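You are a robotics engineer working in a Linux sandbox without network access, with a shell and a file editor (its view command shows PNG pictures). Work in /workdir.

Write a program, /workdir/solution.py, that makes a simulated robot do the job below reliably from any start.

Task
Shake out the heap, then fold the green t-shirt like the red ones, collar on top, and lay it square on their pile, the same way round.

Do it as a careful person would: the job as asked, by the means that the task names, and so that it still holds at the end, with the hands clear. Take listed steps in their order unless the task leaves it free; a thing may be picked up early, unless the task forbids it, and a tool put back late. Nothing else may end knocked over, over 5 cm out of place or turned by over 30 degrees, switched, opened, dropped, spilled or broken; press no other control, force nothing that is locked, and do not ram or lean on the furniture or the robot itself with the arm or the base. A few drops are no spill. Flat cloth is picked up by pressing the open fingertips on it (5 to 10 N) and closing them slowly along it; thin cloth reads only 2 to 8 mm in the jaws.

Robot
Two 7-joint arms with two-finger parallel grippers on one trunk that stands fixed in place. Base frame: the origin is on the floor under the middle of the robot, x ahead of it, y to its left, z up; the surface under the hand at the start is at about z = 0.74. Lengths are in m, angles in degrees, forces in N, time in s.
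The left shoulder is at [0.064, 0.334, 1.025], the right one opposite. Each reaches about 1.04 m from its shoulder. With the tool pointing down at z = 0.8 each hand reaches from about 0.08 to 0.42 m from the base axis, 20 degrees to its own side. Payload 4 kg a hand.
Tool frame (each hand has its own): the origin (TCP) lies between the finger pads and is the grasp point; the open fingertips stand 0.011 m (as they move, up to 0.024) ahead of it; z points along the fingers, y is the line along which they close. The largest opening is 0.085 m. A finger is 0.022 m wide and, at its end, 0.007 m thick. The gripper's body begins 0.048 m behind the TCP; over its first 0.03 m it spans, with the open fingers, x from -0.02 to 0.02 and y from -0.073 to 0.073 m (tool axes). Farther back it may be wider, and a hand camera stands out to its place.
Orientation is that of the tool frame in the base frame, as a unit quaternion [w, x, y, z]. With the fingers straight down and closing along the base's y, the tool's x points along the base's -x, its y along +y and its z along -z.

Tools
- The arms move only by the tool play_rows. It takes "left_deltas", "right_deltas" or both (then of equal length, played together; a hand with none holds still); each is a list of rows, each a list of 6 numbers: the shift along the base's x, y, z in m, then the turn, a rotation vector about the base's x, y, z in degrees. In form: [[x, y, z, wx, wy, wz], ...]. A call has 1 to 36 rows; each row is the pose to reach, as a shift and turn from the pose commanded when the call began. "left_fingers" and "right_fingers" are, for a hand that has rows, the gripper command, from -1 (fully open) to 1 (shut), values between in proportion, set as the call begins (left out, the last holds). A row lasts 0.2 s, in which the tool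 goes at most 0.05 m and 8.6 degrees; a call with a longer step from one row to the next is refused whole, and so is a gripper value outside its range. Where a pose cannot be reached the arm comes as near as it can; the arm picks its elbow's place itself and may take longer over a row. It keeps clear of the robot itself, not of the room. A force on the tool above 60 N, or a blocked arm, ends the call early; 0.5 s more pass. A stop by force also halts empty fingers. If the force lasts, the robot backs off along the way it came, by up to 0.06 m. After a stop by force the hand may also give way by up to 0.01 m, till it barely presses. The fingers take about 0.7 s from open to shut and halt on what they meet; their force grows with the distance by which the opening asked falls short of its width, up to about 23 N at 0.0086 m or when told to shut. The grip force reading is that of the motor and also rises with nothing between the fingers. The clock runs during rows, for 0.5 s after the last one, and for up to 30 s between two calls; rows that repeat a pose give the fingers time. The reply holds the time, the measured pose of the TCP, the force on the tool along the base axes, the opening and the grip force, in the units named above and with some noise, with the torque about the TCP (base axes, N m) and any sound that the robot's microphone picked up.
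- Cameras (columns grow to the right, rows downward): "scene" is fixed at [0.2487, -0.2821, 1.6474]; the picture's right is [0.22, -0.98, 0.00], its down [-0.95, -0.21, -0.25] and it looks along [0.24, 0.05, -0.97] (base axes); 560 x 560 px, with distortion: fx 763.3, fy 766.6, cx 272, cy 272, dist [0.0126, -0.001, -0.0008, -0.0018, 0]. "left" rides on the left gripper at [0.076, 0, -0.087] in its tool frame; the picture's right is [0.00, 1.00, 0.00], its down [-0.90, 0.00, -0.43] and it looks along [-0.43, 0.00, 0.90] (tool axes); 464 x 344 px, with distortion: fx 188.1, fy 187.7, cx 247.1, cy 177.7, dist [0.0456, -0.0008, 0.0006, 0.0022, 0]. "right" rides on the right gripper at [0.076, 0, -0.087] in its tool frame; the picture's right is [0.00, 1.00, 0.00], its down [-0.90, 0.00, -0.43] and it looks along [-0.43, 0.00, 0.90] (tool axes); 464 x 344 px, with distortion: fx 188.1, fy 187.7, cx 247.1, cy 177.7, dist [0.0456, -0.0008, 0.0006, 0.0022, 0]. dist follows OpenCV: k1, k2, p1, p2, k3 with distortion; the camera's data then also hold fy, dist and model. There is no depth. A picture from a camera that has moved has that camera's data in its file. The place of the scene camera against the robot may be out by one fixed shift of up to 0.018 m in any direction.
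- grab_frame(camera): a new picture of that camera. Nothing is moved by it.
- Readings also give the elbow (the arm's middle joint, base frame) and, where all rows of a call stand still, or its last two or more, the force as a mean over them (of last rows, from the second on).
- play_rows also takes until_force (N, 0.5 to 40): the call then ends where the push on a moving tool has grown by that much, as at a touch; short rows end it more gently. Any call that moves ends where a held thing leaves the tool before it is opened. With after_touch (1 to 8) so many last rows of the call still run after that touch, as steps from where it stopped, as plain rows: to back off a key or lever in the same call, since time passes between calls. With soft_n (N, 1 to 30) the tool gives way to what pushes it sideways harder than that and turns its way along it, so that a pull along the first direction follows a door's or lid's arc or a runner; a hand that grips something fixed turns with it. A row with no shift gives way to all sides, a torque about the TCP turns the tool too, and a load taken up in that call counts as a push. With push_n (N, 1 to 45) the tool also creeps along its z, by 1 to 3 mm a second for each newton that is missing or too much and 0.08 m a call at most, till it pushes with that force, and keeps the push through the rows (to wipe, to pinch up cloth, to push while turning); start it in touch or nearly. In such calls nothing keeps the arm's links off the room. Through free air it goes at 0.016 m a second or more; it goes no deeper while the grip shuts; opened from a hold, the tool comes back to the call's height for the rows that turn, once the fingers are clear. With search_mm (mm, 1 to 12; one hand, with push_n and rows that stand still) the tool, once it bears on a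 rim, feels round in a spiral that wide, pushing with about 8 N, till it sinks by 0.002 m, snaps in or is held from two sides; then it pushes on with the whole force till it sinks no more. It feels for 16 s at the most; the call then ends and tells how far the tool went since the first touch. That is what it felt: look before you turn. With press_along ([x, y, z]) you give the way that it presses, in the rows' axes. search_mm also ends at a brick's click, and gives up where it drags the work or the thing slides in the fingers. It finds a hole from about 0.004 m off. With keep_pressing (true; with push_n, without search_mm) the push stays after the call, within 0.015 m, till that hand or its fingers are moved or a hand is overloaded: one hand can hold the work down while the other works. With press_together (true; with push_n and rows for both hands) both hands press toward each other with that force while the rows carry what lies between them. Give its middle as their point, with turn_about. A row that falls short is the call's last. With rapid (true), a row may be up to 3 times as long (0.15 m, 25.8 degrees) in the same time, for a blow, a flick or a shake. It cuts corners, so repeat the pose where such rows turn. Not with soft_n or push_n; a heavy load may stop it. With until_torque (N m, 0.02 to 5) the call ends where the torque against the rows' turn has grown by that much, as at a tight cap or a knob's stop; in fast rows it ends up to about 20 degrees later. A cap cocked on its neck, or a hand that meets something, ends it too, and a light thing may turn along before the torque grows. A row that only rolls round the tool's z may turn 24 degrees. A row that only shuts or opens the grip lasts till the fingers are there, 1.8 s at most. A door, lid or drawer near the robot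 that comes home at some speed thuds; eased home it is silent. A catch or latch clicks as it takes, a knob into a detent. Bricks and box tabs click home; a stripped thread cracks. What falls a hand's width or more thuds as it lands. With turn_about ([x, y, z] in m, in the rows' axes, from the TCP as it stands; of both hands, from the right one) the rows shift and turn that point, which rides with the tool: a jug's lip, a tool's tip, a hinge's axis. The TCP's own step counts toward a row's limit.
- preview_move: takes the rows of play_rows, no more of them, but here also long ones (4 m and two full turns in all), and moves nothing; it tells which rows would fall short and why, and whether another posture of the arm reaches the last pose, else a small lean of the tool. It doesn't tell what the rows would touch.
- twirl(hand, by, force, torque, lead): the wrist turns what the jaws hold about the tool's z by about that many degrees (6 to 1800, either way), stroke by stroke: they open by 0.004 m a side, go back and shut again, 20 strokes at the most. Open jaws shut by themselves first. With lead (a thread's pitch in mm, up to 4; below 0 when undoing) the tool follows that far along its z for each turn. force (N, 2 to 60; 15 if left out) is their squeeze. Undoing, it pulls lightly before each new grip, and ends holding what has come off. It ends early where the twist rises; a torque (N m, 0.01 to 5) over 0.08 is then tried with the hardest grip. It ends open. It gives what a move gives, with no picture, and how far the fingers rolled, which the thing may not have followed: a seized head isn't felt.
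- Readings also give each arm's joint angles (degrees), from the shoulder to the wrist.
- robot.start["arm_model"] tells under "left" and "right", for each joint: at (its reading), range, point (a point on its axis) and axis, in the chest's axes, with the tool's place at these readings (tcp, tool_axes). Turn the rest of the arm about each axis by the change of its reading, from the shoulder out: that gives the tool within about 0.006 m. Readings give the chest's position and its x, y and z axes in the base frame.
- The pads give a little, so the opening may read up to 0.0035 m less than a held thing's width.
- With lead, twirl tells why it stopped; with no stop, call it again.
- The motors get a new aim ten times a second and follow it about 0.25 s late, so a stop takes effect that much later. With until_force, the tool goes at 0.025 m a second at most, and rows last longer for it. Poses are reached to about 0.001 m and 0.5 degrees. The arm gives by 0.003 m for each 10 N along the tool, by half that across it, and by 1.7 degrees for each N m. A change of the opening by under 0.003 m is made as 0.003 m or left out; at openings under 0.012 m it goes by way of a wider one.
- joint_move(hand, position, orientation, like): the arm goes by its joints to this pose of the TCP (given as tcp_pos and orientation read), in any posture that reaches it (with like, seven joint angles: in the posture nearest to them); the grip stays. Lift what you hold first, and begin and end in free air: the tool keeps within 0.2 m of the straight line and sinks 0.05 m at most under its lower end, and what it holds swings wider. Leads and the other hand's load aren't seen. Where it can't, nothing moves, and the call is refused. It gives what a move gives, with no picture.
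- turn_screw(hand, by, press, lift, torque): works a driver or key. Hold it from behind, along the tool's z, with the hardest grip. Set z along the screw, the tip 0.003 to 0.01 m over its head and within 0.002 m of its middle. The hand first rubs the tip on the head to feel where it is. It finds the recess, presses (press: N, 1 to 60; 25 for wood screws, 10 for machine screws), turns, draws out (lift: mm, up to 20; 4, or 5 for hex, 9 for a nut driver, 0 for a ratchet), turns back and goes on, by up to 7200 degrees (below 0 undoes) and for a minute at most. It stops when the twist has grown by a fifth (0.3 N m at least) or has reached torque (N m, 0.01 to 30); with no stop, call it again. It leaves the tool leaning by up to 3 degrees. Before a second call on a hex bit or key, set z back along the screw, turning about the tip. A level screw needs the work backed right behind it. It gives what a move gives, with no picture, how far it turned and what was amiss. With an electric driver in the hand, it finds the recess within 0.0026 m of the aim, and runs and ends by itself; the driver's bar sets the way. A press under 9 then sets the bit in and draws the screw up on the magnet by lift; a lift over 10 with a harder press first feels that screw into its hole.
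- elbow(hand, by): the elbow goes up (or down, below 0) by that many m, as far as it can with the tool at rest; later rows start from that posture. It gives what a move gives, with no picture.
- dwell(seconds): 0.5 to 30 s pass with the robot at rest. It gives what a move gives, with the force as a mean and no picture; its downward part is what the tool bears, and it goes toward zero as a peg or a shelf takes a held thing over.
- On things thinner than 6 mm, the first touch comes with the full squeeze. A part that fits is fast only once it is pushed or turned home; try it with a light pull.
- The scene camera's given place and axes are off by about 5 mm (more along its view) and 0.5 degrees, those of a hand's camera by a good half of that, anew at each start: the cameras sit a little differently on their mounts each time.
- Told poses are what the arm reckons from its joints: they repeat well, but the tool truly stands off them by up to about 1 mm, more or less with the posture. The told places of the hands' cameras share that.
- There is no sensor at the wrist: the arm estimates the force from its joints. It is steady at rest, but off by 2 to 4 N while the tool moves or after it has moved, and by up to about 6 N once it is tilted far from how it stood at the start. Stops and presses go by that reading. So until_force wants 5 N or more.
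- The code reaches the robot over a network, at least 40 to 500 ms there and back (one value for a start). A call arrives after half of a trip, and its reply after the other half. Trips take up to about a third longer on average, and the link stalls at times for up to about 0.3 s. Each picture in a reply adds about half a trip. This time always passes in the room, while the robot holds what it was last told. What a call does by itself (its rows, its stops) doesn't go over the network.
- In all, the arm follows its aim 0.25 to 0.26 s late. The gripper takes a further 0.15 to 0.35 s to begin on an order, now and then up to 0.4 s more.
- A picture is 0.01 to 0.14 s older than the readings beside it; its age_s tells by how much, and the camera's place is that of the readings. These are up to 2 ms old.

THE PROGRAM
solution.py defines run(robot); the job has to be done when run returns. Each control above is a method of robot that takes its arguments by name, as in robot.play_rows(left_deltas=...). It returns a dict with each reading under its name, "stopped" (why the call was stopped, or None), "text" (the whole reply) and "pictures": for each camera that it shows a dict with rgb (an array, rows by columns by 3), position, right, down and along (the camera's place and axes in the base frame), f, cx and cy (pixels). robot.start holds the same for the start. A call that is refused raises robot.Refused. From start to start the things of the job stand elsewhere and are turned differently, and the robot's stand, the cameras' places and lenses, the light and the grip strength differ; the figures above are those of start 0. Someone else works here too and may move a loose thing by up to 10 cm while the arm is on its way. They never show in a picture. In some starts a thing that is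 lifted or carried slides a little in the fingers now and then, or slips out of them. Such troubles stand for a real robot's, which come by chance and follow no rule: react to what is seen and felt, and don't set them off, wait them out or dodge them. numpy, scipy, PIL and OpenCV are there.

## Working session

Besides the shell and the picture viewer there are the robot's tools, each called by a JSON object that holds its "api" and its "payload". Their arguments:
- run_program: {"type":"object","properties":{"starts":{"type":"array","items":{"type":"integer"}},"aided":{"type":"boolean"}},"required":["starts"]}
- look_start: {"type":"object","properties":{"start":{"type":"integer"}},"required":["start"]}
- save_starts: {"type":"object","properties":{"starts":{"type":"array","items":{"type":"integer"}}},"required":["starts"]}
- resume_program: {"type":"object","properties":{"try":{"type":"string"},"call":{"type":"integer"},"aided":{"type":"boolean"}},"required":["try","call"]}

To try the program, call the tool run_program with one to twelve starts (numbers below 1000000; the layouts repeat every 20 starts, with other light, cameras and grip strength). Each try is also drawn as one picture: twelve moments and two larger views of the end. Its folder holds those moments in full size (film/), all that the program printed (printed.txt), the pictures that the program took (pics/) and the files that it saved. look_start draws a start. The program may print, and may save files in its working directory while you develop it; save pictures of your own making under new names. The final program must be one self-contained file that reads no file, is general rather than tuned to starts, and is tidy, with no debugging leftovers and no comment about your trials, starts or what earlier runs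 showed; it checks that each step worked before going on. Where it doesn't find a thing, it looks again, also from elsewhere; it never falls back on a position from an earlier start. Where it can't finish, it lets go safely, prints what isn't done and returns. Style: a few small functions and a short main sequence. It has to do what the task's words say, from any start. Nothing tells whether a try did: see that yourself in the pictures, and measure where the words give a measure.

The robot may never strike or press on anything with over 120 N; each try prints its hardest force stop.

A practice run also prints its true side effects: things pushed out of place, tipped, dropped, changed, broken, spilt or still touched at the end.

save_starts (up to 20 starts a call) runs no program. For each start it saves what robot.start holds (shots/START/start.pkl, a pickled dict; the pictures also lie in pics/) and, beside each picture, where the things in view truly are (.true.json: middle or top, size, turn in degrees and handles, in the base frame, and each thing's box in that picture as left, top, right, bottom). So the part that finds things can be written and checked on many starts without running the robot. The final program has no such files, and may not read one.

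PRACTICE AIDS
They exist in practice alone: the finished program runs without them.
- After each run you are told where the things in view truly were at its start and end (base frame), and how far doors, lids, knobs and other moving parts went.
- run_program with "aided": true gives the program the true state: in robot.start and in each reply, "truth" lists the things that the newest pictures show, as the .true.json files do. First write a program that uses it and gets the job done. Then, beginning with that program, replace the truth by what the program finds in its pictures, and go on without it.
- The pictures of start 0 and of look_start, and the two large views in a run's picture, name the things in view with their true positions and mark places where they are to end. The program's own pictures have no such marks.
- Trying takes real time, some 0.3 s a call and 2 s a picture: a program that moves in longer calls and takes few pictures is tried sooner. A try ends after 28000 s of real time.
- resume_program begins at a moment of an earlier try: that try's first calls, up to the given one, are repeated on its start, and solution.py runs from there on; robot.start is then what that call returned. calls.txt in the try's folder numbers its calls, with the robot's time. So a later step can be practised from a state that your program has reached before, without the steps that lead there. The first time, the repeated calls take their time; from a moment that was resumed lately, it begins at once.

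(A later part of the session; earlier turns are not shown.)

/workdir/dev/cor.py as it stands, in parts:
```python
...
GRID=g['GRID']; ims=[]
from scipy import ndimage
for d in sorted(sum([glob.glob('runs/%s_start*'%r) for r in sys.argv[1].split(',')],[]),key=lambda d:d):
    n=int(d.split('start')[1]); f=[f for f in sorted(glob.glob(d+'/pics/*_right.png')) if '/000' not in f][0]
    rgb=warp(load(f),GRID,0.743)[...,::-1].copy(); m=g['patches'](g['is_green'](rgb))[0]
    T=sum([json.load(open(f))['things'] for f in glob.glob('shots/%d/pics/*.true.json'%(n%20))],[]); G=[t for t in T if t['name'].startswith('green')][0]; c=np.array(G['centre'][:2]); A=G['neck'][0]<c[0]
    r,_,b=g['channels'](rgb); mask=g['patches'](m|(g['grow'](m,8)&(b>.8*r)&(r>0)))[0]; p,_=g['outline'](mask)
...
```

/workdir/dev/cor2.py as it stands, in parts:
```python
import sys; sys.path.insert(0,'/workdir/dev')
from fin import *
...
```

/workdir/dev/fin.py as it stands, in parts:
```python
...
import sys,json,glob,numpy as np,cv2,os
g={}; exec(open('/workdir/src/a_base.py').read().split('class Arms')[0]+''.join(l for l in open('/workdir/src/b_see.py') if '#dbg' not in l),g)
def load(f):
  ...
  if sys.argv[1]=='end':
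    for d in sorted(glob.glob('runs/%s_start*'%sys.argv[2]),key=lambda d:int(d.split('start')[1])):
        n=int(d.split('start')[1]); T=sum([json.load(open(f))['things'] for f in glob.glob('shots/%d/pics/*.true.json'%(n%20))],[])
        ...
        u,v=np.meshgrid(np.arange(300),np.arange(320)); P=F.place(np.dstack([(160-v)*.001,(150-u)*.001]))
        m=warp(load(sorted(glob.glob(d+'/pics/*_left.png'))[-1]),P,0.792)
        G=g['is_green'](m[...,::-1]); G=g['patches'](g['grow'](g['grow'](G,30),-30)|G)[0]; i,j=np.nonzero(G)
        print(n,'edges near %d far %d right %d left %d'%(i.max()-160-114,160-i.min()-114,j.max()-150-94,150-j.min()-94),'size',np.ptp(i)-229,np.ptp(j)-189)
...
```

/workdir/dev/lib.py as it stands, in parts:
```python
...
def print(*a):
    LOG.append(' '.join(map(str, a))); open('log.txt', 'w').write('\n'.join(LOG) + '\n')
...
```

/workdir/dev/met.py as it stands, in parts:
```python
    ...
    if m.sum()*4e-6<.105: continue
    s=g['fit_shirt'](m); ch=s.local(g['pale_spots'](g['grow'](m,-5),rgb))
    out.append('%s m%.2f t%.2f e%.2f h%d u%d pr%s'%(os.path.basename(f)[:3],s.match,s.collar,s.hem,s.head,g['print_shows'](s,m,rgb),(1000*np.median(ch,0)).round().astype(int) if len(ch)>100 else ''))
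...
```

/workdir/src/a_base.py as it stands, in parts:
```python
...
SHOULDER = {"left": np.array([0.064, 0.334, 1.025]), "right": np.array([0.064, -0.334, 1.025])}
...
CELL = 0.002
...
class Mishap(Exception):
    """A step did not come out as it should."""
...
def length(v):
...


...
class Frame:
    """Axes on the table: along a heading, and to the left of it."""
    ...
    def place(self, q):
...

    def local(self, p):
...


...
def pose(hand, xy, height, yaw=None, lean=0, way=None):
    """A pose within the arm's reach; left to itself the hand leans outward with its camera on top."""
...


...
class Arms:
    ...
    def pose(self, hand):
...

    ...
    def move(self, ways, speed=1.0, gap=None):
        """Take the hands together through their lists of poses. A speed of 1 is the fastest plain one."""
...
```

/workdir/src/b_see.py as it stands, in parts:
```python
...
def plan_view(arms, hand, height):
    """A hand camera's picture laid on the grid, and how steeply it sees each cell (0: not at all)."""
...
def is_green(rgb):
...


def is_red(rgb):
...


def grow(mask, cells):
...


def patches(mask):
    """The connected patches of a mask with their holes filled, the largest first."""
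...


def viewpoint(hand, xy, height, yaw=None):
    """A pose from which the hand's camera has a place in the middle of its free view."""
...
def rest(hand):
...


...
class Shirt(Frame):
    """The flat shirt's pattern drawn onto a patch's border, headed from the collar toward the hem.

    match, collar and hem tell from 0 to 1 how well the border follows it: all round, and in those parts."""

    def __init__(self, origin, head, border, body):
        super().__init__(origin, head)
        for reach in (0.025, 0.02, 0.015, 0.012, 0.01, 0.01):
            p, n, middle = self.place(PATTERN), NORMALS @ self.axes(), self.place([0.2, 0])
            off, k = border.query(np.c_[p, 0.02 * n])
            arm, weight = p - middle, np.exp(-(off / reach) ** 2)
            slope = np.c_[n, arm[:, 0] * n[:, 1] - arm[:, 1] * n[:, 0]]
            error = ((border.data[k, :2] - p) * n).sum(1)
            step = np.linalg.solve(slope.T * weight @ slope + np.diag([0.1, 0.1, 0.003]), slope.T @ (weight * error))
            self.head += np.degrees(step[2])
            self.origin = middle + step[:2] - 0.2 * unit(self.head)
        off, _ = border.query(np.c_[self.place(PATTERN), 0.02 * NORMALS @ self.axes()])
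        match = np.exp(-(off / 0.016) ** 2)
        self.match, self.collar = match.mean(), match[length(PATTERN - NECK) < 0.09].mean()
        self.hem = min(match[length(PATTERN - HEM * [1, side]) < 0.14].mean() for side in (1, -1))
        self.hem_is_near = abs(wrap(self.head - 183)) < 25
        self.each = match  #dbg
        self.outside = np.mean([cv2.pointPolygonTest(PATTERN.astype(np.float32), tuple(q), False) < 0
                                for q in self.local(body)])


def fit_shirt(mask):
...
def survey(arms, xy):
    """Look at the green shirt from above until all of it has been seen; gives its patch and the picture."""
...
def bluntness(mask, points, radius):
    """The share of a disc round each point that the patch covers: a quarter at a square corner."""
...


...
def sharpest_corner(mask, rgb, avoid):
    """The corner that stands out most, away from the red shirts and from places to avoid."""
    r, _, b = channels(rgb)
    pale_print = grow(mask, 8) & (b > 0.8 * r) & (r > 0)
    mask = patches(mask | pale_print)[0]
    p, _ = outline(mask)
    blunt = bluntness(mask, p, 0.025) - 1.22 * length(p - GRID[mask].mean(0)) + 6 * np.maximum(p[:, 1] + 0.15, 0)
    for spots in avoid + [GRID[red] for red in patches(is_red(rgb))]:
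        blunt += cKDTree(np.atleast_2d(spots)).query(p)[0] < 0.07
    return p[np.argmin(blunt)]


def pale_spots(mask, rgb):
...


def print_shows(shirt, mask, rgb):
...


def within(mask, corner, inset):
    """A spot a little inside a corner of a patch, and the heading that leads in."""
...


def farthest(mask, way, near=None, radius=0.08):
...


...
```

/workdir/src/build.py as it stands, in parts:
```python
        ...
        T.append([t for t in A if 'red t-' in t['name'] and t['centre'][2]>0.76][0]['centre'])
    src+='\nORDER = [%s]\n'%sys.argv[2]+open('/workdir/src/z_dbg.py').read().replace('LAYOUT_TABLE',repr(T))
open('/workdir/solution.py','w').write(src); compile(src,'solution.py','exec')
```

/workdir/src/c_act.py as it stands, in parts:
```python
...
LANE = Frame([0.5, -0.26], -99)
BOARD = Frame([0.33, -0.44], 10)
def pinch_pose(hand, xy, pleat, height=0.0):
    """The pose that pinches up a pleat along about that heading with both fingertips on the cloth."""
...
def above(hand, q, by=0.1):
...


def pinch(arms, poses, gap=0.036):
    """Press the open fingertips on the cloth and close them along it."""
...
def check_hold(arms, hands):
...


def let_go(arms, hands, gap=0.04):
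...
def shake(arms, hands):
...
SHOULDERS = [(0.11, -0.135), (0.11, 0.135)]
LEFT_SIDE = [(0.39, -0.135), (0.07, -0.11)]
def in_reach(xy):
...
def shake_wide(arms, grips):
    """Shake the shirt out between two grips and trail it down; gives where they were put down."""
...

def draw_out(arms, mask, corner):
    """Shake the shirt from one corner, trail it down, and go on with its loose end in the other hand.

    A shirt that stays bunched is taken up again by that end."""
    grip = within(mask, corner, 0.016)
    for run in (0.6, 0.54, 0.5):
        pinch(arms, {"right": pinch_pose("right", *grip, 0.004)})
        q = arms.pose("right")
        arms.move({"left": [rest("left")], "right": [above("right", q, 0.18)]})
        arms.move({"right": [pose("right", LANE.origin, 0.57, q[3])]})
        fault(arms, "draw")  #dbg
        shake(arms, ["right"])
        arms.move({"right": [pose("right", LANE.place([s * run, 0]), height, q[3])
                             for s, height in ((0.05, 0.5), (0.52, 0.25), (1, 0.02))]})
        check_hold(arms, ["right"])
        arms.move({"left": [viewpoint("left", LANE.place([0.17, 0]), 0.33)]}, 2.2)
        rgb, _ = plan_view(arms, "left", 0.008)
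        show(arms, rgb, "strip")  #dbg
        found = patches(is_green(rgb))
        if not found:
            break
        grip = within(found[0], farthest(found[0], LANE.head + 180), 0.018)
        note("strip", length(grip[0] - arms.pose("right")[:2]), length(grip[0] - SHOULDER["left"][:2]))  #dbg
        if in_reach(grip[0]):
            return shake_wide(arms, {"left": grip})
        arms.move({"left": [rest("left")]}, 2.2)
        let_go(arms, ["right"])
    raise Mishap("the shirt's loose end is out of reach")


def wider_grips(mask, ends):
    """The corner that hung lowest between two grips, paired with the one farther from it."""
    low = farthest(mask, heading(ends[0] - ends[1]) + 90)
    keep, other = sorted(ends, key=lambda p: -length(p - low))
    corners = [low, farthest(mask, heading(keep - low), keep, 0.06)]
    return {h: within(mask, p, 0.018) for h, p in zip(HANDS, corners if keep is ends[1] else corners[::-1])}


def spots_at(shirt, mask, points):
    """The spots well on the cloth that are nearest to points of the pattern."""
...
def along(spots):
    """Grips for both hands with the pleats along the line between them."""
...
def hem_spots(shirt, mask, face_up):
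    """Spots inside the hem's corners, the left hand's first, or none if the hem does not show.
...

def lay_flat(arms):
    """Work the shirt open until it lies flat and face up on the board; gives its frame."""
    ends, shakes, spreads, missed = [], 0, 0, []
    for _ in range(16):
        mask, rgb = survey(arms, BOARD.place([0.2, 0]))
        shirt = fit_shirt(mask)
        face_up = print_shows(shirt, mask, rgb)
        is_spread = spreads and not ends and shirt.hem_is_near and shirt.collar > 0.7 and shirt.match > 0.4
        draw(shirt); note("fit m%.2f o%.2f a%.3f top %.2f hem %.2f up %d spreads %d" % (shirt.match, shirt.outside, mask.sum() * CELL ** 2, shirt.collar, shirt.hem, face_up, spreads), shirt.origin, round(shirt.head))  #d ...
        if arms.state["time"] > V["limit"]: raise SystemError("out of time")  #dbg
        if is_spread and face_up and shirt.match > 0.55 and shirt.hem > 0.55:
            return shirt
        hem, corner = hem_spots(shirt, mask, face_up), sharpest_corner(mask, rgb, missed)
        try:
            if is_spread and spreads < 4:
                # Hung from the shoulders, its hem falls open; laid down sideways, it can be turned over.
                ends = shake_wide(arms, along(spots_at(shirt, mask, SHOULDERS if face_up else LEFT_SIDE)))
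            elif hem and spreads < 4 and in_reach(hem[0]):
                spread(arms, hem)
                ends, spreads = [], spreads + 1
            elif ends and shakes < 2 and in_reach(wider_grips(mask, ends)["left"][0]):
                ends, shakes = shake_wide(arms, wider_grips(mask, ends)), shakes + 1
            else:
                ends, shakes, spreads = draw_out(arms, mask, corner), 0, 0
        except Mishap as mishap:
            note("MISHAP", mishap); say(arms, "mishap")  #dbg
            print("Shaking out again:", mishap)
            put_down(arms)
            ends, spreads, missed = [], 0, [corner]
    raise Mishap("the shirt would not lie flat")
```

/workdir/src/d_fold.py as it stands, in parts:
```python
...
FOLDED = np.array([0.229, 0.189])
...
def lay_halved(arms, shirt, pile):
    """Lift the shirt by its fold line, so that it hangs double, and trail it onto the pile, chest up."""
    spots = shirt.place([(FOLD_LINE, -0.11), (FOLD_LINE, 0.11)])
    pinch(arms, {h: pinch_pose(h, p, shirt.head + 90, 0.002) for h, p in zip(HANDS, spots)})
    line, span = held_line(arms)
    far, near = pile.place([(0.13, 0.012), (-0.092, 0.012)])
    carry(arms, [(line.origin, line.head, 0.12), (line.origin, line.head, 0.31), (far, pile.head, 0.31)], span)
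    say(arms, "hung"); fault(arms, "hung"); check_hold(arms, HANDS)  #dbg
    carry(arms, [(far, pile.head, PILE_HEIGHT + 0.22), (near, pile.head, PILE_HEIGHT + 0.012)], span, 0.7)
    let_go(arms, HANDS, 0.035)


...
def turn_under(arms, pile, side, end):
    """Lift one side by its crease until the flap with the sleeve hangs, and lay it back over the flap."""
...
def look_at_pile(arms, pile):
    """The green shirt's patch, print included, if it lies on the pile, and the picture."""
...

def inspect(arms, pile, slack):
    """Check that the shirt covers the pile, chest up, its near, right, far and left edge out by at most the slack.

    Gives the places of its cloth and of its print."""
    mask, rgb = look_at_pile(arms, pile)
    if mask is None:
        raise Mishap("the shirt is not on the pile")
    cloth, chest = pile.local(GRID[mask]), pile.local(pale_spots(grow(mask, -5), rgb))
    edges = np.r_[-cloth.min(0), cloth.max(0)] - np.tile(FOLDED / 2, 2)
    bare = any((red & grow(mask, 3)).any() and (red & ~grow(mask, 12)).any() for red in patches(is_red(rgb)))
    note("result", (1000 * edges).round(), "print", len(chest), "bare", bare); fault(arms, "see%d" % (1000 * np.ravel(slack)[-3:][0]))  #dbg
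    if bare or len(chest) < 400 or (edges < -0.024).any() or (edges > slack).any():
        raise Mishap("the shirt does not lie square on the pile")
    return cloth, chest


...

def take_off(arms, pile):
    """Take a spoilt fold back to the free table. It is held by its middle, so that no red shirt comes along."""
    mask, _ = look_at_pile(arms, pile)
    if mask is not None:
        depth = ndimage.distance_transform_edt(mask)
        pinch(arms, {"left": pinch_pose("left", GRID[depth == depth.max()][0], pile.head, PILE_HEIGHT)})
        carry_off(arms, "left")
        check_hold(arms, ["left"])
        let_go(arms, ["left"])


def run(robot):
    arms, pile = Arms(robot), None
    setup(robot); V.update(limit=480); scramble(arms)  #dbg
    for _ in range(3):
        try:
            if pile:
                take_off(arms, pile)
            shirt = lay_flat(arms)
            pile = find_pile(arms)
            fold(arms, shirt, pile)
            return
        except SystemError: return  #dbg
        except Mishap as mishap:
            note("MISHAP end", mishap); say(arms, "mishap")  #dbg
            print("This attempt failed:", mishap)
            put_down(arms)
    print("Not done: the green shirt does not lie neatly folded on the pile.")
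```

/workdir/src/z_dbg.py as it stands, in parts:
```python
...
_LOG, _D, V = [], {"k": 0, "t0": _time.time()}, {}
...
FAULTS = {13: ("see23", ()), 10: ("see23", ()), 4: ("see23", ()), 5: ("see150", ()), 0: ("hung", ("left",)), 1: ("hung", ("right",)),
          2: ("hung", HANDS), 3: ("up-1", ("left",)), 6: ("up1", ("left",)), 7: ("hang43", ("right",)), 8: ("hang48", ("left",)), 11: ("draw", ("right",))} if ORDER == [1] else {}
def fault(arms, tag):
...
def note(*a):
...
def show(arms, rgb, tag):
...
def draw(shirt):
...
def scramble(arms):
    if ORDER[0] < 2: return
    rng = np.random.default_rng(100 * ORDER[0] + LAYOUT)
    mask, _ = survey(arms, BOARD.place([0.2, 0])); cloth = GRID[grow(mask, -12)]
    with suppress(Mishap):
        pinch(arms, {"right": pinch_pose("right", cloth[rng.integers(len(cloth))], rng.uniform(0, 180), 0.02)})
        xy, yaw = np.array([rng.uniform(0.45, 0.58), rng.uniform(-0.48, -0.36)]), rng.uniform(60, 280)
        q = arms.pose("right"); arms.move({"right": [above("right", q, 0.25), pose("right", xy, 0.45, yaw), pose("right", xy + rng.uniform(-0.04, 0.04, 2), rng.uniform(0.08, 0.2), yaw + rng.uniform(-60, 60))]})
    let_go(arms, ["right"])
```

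```bash
cd /workdir; cat > dev/chk.py <<'E'
# chk.py RUNS : the program's own measures of the last picture
import sys; sys.path.insert(0,'/workdir/dev')
from fin import *
GRID=g['GRID']; FOLDED=np.array([.229,.189]); grow=g['grow']; patches=g['patches']
def plan(f,z):
    p=load(f); u,v=g['project'](p,np.dstack([GRID,np.full(GRID.shape[:2],z)])); return cv2.remap(p['rgb'],u.astype(np.float32),v.astype(np.float32),cv2.INTER_LINEAR)[...,::-1].copy()
for d in sorted(sum([glob.glob('runs/%s_start*'%r) for r in sys.argv[1].split(',')],[])):
    F=sorted(glob.glob(d+'/pics/*_left.png')); pile=None
    for f in F[-2::-1]:
        R=[m for m in patches(g['is_red'](plan(f,.78))) if m.sum()*4e-6>.035 and g['length'](GRID[m].mean(0)-[.47,0])<.2]
        if R: pile=g['box'](R[0],10); break
    if pile is None: continue
    rgb=plan(F[-1],.792); top=(np.abs(pile.local(GRID))<FOLDED/2).all(-1); parts=[p for p in patches(g['is_green'](rgb)) if (p&top).any()]
    if not parts: continue
    mask=patches(grow(grow(np.any(parts,0),20),-20))[0]; cloth=pile.local(GRID[mask]); chest=pile.local(g['pale_spots'](grow(mask,-5),rgb))
    edges=np.r_[-cloth.min(0),cloth.max(0)]-np.tile(FOLDED/2,2); lo,hi=np.percentile(cloth,[5,95],axis=0); mid,body=(lo+hi)/2,(hi-lo)/.9
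    st=np.r_[mid-cloth.min(0),cloth.max(0)-mid]-np.tile(body/2,2); r=lambda x:(1000*np.array(x)).round().astype(int)
    if abs(edges).max()<.04: print(d[5:],'edges',r(edges),'size',r(np.ptp(cloth,axis=0)-FOLDED),'sticks',r(st),'print',r(np.median(chest[:,1])-mid[1]),r(np.median(chest[:,1])))
E
python dev/chk.py 023,024,025,026; for r in 023 024; do for d in runs/${r}_start*; do grep -B3 -m1 "view.*pile" $d/log.txt | grep "^fit" | cut -c5-45; done; done | awk '{print $1,$5,$7}' | paste -sd'|'
```

```text
023_start31 edges [-2  3  0 12] size [-2 14] sticks [ 6  3 10  3] print -8 -4
023_start33 edges [-6  9  7  4] size [ 1 13] sticks [ 6  1 12  4] print -7 -12
024_start40 edges [-3  2  4  7] size [1 9] sticks [ 8  2 12  3] print -3 -2
024_start41 edges [-11   6   0   7] size [-11  13] sticks [4 2 5 4] print -9 -10
025_start69 edges [ 0 12 -3 -2] size [-4 10] sticks [9 4 9 2] print -5 -11
026_start95 edges [-5  8 -1  0] size [-7  8] sticks [7 5 8 2] print -11 -14
m0.73 0.94 0.92|m0.70 0.87 0.89|m0.80 0.95 0.91|m0.66 0.92 0.80|m0.74 0.93 0.88|m0.74 0.94 0.97|m0.72 0.94 0.90|m0.72 0.95 0.96|m0.72 0.93 0.89|m0.68 0.91 0.91|m0.63 0.90 0.66|m0.68 0.89 0.87|m0.71 0.94 0.93|m0.70 0.86 0.93|m0.73 0.94 0.93|m0.72 0.93 0.89|m0.67 0.83 0.81|m0.73 0.93 0.95|m0.79 0.95 0.85|m0.73 0.93 0.96|m0.71 0.92 0.92|m0.69 0.90 0.92|m0.73 0.94 0.93
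```

```bash
cd /workdir; sed -i 's/m.sum()\*4e-6>.035/m.sum()*4e-6>.022/' dev/chk.py; python dev/chk.py 023,024,025,026 | sed -E 's/ +/ /g; s/_start/ /'
```

```text
023 24 edges [-3 3 0 4] size [-2 7] sticks [7 5 8 9] print -9 -10
023 26 edges [-30 10 26 3] size [-5 13] sticks [6 4 6 2] print -8 -10
023 29 edges [-4 2 0 5] size [-4 7] sticks [6 2 7 5] print 0 0
023 30 edges [ 6 8 -16 6] size [-10 14] sticks [6 3 3 5] print -11 -13
023 31 edges [-2 3 0 12] size [-2 14] sticks [ 6 3 10 3] print -8 -4
023 33 edges [-25 20 26 -7] size [ 1 13] sticks [ 6 1 12 5] print -8 -23
023 34 edges [ 1 -1 -5 11] size [-4 10] sticks [8 2 7 4] print -7 -2
023 35 edges [-13 10 7 -2] size [-6 8] sticks [ 6 3 13 2] print -7 -13
023 36 edges [-10 6 1 -1] size [-10 5] sticks [6 4 6 2] print 5 3
023 37 edges [-27 18 17 -8] size [-10 10] sticks [5 3 8 3] print -7 -20
023 38 edges [-8 3 2 6] size [-6 10] sticks [6 3 9 3] print -1 0
023 39 edges [-12 4 1 6] size [-11 10] sticks [4 3 8 3] print -7 -6
024 40 edges [-3 2 4 7] size [1 9] sticks [ 8 2 12 3] print -3 -2
024 41 edges [-10 6 -1 8] size [-12 14] sticks [5 2 4 4] print -9 -9
024 42 edges [-1 -1 -3 10] size [-3 9] sticks [ 6 0 12 4] print -3 1
024 47 edges [-3 10 -2 3] size [-4 13] sticks [6 5 7 5] print -3 -7
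024 48 edges [0 7 2 3] size [ 2 10] sticks [ 7 3 13 4] print -7 -9
024 51 edges [-5 -3 -2 6] size [-7 3] sticks [8 2 8 4] print 6 9
024 53 edges [ 5 9 -1 2] size [ 4 11] sticks [10 3 13 2] print -4 -7
025 62 edges [-12 8 -2 1] size [-13 9] sticks [4 0 8 2] print 2 -2
025 64 edges [-12 10 7 3] size [-5 13] sticks [ 6 4 10 5] print -12 -16
025 65 edges [-5 6 4 10] size [-1 16] sticks [ 4 3 11 4] print -3 -1
025 66 edges [-1 3 -8 5] size [-9 8] sticks [7 1 9 4] print -5 -6
025 69 edges [ 0 12 -3 -2] size [-4 10] sticks [9 4 9 2] print -5 -11
025 70 edges [ 0 4 -10 6] size [-10 10] sticks [7 6 6 4] print -7 -5
025 71 edges [-9 2 4 3] size [-5 6] sticks [ 5 2 11 2] print -9 -9
025 75 edges [-4 5 -9 -2] size [-13 2] sticks [ 8 3 10 2] print 1 -2
025 78 edges [-7 0 -5 9] size [-11 9] sticks [5 2 3 3] print -10 -6
026 80 edges [ 0 3 -3 5] size [-2 8] sticks [7 4 3 4] print -4 -3
026 84 edges [ 2 -5 -21 -4] size [-18 -9] sticks [6 5 6 4] print 2 3
026 85 edges [-1 -2 4 10] size [3 8] sticks [ 8 2 11 5] print -2 3
026 89 edges [-6 8 2 10] size [-5 18] sticks [ 8 4 10 6] print -8 -8
026 92 edges [-7 9 -2 -4] size [-9 5] sticks [3 3 5 3] print -11 -17
026 93 edges [ 0 8 -6 0] size [-6 8] sticks [ 7 2 10 5] print -5 -10
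026 94 edges [-1 0 -2 8] size [-3 8] sticks [ 6 3 10 2] print -9 -5
026 95 edges [-8 6 1 2] size [-7 7] sticks [7 5 8 2] print -12 -13
026 96 edges [10 13 2 0] size [12 13] sticks [12 7 10 3] print -2 -7
026 97 edges [-3 4 -1 5] size [-5 9] sticks [ 6 2 12 3] print -9 -9
026 98 edges [-1 5 -3 3] size [-4 8] sticks [ 8 3 10 2] print -9 -9
026 99 edges [ 7 0 -16 5] size [-9 6] sticks [7 3 8 4] print -2 0
```

```bash
cd /workdir; python - <<'E'
s=open('dev/chk.py').read()
s=s.replace("    if abs(edges)","""    from scipy import ndimage
    def so(way):
        al,ac=g['Frame']([0,0],way).local(cloth).T; rows=np.round(ac/.006).astype(int); e=np.array([al[rows==k].max() for k in np.unique(rows)]); return e.max()-np.median(e)
    print(d[5:].replace('_start',':'),r([so(w) for w in (180,-90,0,90)]),end=' | ') if len(sys.argv)>2 else 0
    if len(sys.argv)<3 and abs(edges)""")
open('dev/chk.py','w').write(s)
E
python dev/chk.py 023,024,025,026 1 | sed -E 's/ +/ /g'
```

```text
023:24 [9 4 8 9] | 023:26 [7 4 5 1] | 023:29 [6 2 8 5] | 023:30 [7 3 2 5] | 023:31 [ 6 2 11 2] | 023:33 [ 6 1 12 5] | 023:34 [10 2 7 4] | 023:35 [ 4 3 13 2] | 023:36 [6 2 5 2] | 023:37 [5 2 9 2] | 023:38 [ 6 3 10 3] | 023:39 [ 3 3 10 3] | 024:40 [ 8 2 13 4] | 024:41 [4 2 3 3] | 024:42 [ 6 2 12 4] | 024:47 [7 5 8 3] | 024:48 [ 7 2 13 3] | 024:51 [7 2 8 3] | 024:53 [11 3 15 3] | 025:62 [ 2 2 10 4] | 025:64 [ 5 5 10 5] | 025:65 [ 2 3 11 4] | 025:66 [ 6 1 11 4] | 025:69 [9 4 9 2] | 025:70 [6 5 7 3] | 025:71 [ 4 2 10 2] | 025:75 [ 7 4 10 2] | 025:78 [5 1 3 4] | 026:80 [9 5 2 3] | 026:84 [5 5 5 3] | 026:85 [ 8 2 13 5] | 026:89 [ 9 3 10 7] | 026:92 [4 2 6 2] | 026:93 [ 6 2 10 5] | 026:94 [ 5 2 10 2] | 026:95 [8 4 7 2] | 026:96 [16 7 10 2] | 026:97 [ 5 1 13 4] | 026:98 [ 7 2 10 3] | 026:99 [6 3 7 5] | 
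```

```bash
cd /workdir/src; python - <<'E'
s=open('c_act.py').read()
old=s[s.index('def draw_out'):s.index('def wider_grips')]
new='''def draw_out(arms, mask, corner):
    """Shake the shirt from one corner, trail it down, and go on with its loose end in the other hand.

    A shirt that stays bunched is taken up again by that end."""
    pinch(arms, {"right": pinch_pose("right", *within(mask, corner, 0.016), 0.004)})
    for run in (0.59, 0.53, 0.5):
        q = arms.pose("right")
        arms.move({"left": [rest("left")], "right": [above("right", q, 0.18)]})
        arms.move({"right": [pose("right", LANE.origin, 0.57, q[3])]})
        fault(arms, "draw")  #dbg
        shake(arms, ["right"])
        arms.move({"right": [pose("right", LANE.place([s * run, 0]), height, q[3])
                             for s, height in ((0.05, 0.5), (0.52, 0.25), (1, 0.02))]})
        check_hold(arms, ["right"])
        arms.move({"left": [viewpoint("left", LANE.place([0.17, 0]), 0.33)]}, 2.2)
        rgb, _ = plan_view(arms, "left", 0.008)
        show(arms, rgb, "strip")  #dbg
        found = patches(is_green(rgb))
        if not found:
            break
        grip = within(found[0], farthest(found[0], LANE.head + 180), 0.018)
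        note("strip", length(grip[0] - arms.pose("right")[:2]), length(grip[0] - SHOULDER["left"][:2]))  #dbg
        if in_reach(grip[0]):
            return shake_wide(arms, {"left": grip})
        if length(grip[0] - arms.pose("right")[:2]) < 0.31:
            arms.move({"left": [rest("left")]}, 2.2)
            let_go(arms, ["right"])
            pinch(arms, {"right": pinch_pose("right", *grip, 0.004)})
    raise Mishap("the shirt's loose end is out of reach")


'''
s=s.replace(old,new)
old=s[s.index('def lay_flat'):s.index('            elif hem and spreads')]
new='''def lay_flat(arms):
    """Work the shirt open until it lies flat and face up on the board; gives its frame."""
    ends, shakes, spreads, missed = [], 0, 0, []
    for _ in range(16):
        mask, rgb = survey(arms, BOARD.place([0.2, 0]))
        shirt = fit_shirt(mask)
        face_up = print_shows(shirt, mask, rgb)
        just_spread = spreads and not ends and shirt.hem_is_near and shirt.match > 0.4
        draw(shirt); note("fit m%.2f o%.2f a%.3f top %.2f hem %.2f up %d spreads %d" % (shirt.match, shirt.outside, mask.sum() * CELL ** 2, shirt.collar, shirt.hem, face_up, spreads), shirt.origin, round(shirt.head))  #dbg
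        if arms.state["time"] > V["limit"]: raise SystemError("out of time")  #dbg
        if V.pop("other", 0): missed = [sharpest_corner(mask, rgb, [])]  #dbg
        if just_spread and face_up and shirt.flatness > 1.06 - 0.06 * spreads:
            return shirt
        hem, corner = hem_spots(shirt, mask, face_up), sharpest_corner(mask, rgb, missed)
        try:
            if just_spread and not face_up and shirt.flatness > 0.75:
                # Laid down sideways, it is turned over by the next spreading.
                ends, spreads = shake_wide(arms, along(spots_at(shirt, mask, LEFT_SIDE))), 0
            elif just_spread and spreads < 4:
                # Hung from the shoulders, its rucks fall out and its hem falls open.
                ends = shake_wide(arms, along(spots_at(shirt, mask, SHOULDERS)))
'''
s=s.replace(old,new)
open('c_act.py','w').write(s)

s=open('b_see.py').read()
s=s.replace('''    match, collar and hem tell from 0 to 1 how well the border follows it: all round, and in those parts."""''','''    match, collar and hem tell from 0 to 1 how well the border follows it: all round, and in those parts.
    flatness is the poorest of them, as a share of what a well spread shirt needs."""''')
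s=s.replace('''        self.hem_is_near =''','''        self.flatness = min(self.match / 0.66, self.collar / 0.8, self.hem / 0.75)
        self.hem_is_near =''')
s=s.replace("bluntness(mask, p, 0.025) - 1.22 * length(p - GRID[mask].mean(0))","bluntness(mask, p, 0.021) - length(p - GRID[mask].mean(0))")
open('b_see.py','w').write(s)

s=open('d_fold.py').read()
s=s.replace("[(0.13, 0.012), (-0.092, 0.012)]","[(0.13, 0.015), (-0.092, 0.015)]")
old=s[s.index('def inspect'):s.index('def take_off')]
new='''def inspect(arms, pile, short, slack):
    """Check that the shirt covers the pile, chest up; gives the places of its cloth and of its print.

    Its near, right, far and left edge may fall short of the pile's by so much, and stand out by the slack."""
    mask, rgb = look_at_pile(arms, pile)
    if mask is None:
        raise Mishap("the shirt is not on the pile")
    cloth, chest = pile.local(GRID[mask]), pile.local(pale_spots(grow(mask, -5), rgb))
    edges = np.r_[-cloth.min(0), cloth.max(0)] - np.tile(FOLDED / 2, 2)
    bare = any((red & grow(mask, 3)).any() and (red & ~grow(mask, 12)).any() for red in patches(is_red(rgb)))
    note("result", (1000 * edges).round(), "print", len(chest), "bare", bare); fault(arms, "see%d" % (1000 * np.ravel(slack)[-3:][0]))  #dbg
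    if bare or len(chest) < 400 or (edges < -short).any() or (edges > slack).any():
        raise Mishap("the shirt does not lie square on the pile")
    return cloth, chest


def sticks_out(cloth, way):
    """How far some of the edge toward a heading stands out beyond the most of it."""
    out, across = Frame([0, 0], way).local(cloth).T
    strips = np.round(across / 0.006)
    edge = [out[strips == k].max() for k in np.unique(strips)]
    return max(edge) - np.median(edge)


def check_neat(cloth, chest):
    """Check the folded shirt's size, that its print is in the middle, and that only the collar's tips stick out."""
    misfit = np.abs(np.ptp(cloth, axis=0) - FOLDED).max()
    off_middle = abs(np.median(chest[:, 1]) - np.median(cloth[:, 1]))
    loose = max(sticks_out(cloth, way) - tips for way, tips in ((0, 0.008), (90, 0), (180, 0), (270, 0)))
    note("neat size %.0f off %.0f loose %.0f" % (1000 * misfit, 1000 * off_middle, 1000 * loose))  #dbg
    if misfit > 0.022 or off_middle > 0.02 or loose > 0.013:
        raise Mishap("the fold is not neat")


def fold(arms, shirt, pile):
    lay_halved(arms, shirt, pile)
    inspect(arms, pile, 0.025, [0.025, 0.15, 0.025, 0.15])
    turn_under(arms, pile, -1, 0.097)
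    inspect(arms, pile, 0.025, [0.03, 0.045, 0.03, 0.15])
    turn_under(arms, pile, 1, 0.079)
    check_neat(*inspect(arms, pile, 0.02, 0.02))


'''
s=s.replace(old,new).replace("V.update(limit=480)","V.update(limit=640, other=ORDER == [4] and LAYOUT in (0, 2, 4, 6, 8, 11))")
open('d_fold.py','w').write(s)

s=open('z_dbg.py').read()
s=s.replace("if ORDER == [1] else {}","if ORDER == [1] else {k: ('see20', ()) for k in (1, 3, 9, 12, 16, 19)} if ORDER == [4] else {}").replace('"see23"','"see20"').replace("if ORDER[0] < 2: return","if ORDER[0] in (0, 1, 4): return")
open('z_dbg.py','w').write(s)
E
python build.py dev 4 a_base.py b_see.py c_act.py d_fold.py; cd /tmp/dry; python /workdir/dev/t4.py heap,hem,down,side86,ear,hem,flat | grep -v near; python /workdir/dev/t3.py 4 1; tail -3 log.txt
```

```text
  shake_wide [[0.47, -0.43]]
  spread [[0.36, -0.33], [0.34, -0.6]]
  shake_wide [[0.33, -0.3], [0.65, -0.27]]
  spread [[0.36, -0.28], [0.63, -0.3]]
  shake_wide [[0.61, -0.25], [0.66, -0.52]]
  spread [[0.36, -0.33], [0.34, -0.6]]
dry ok 136.45000000000002
This attempt failed: injected
dry ok 259.8999999999999
  R
result [-1.  3. -1.  3.] print 1275 bare False
neat size 6 off 1 loose 1
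```

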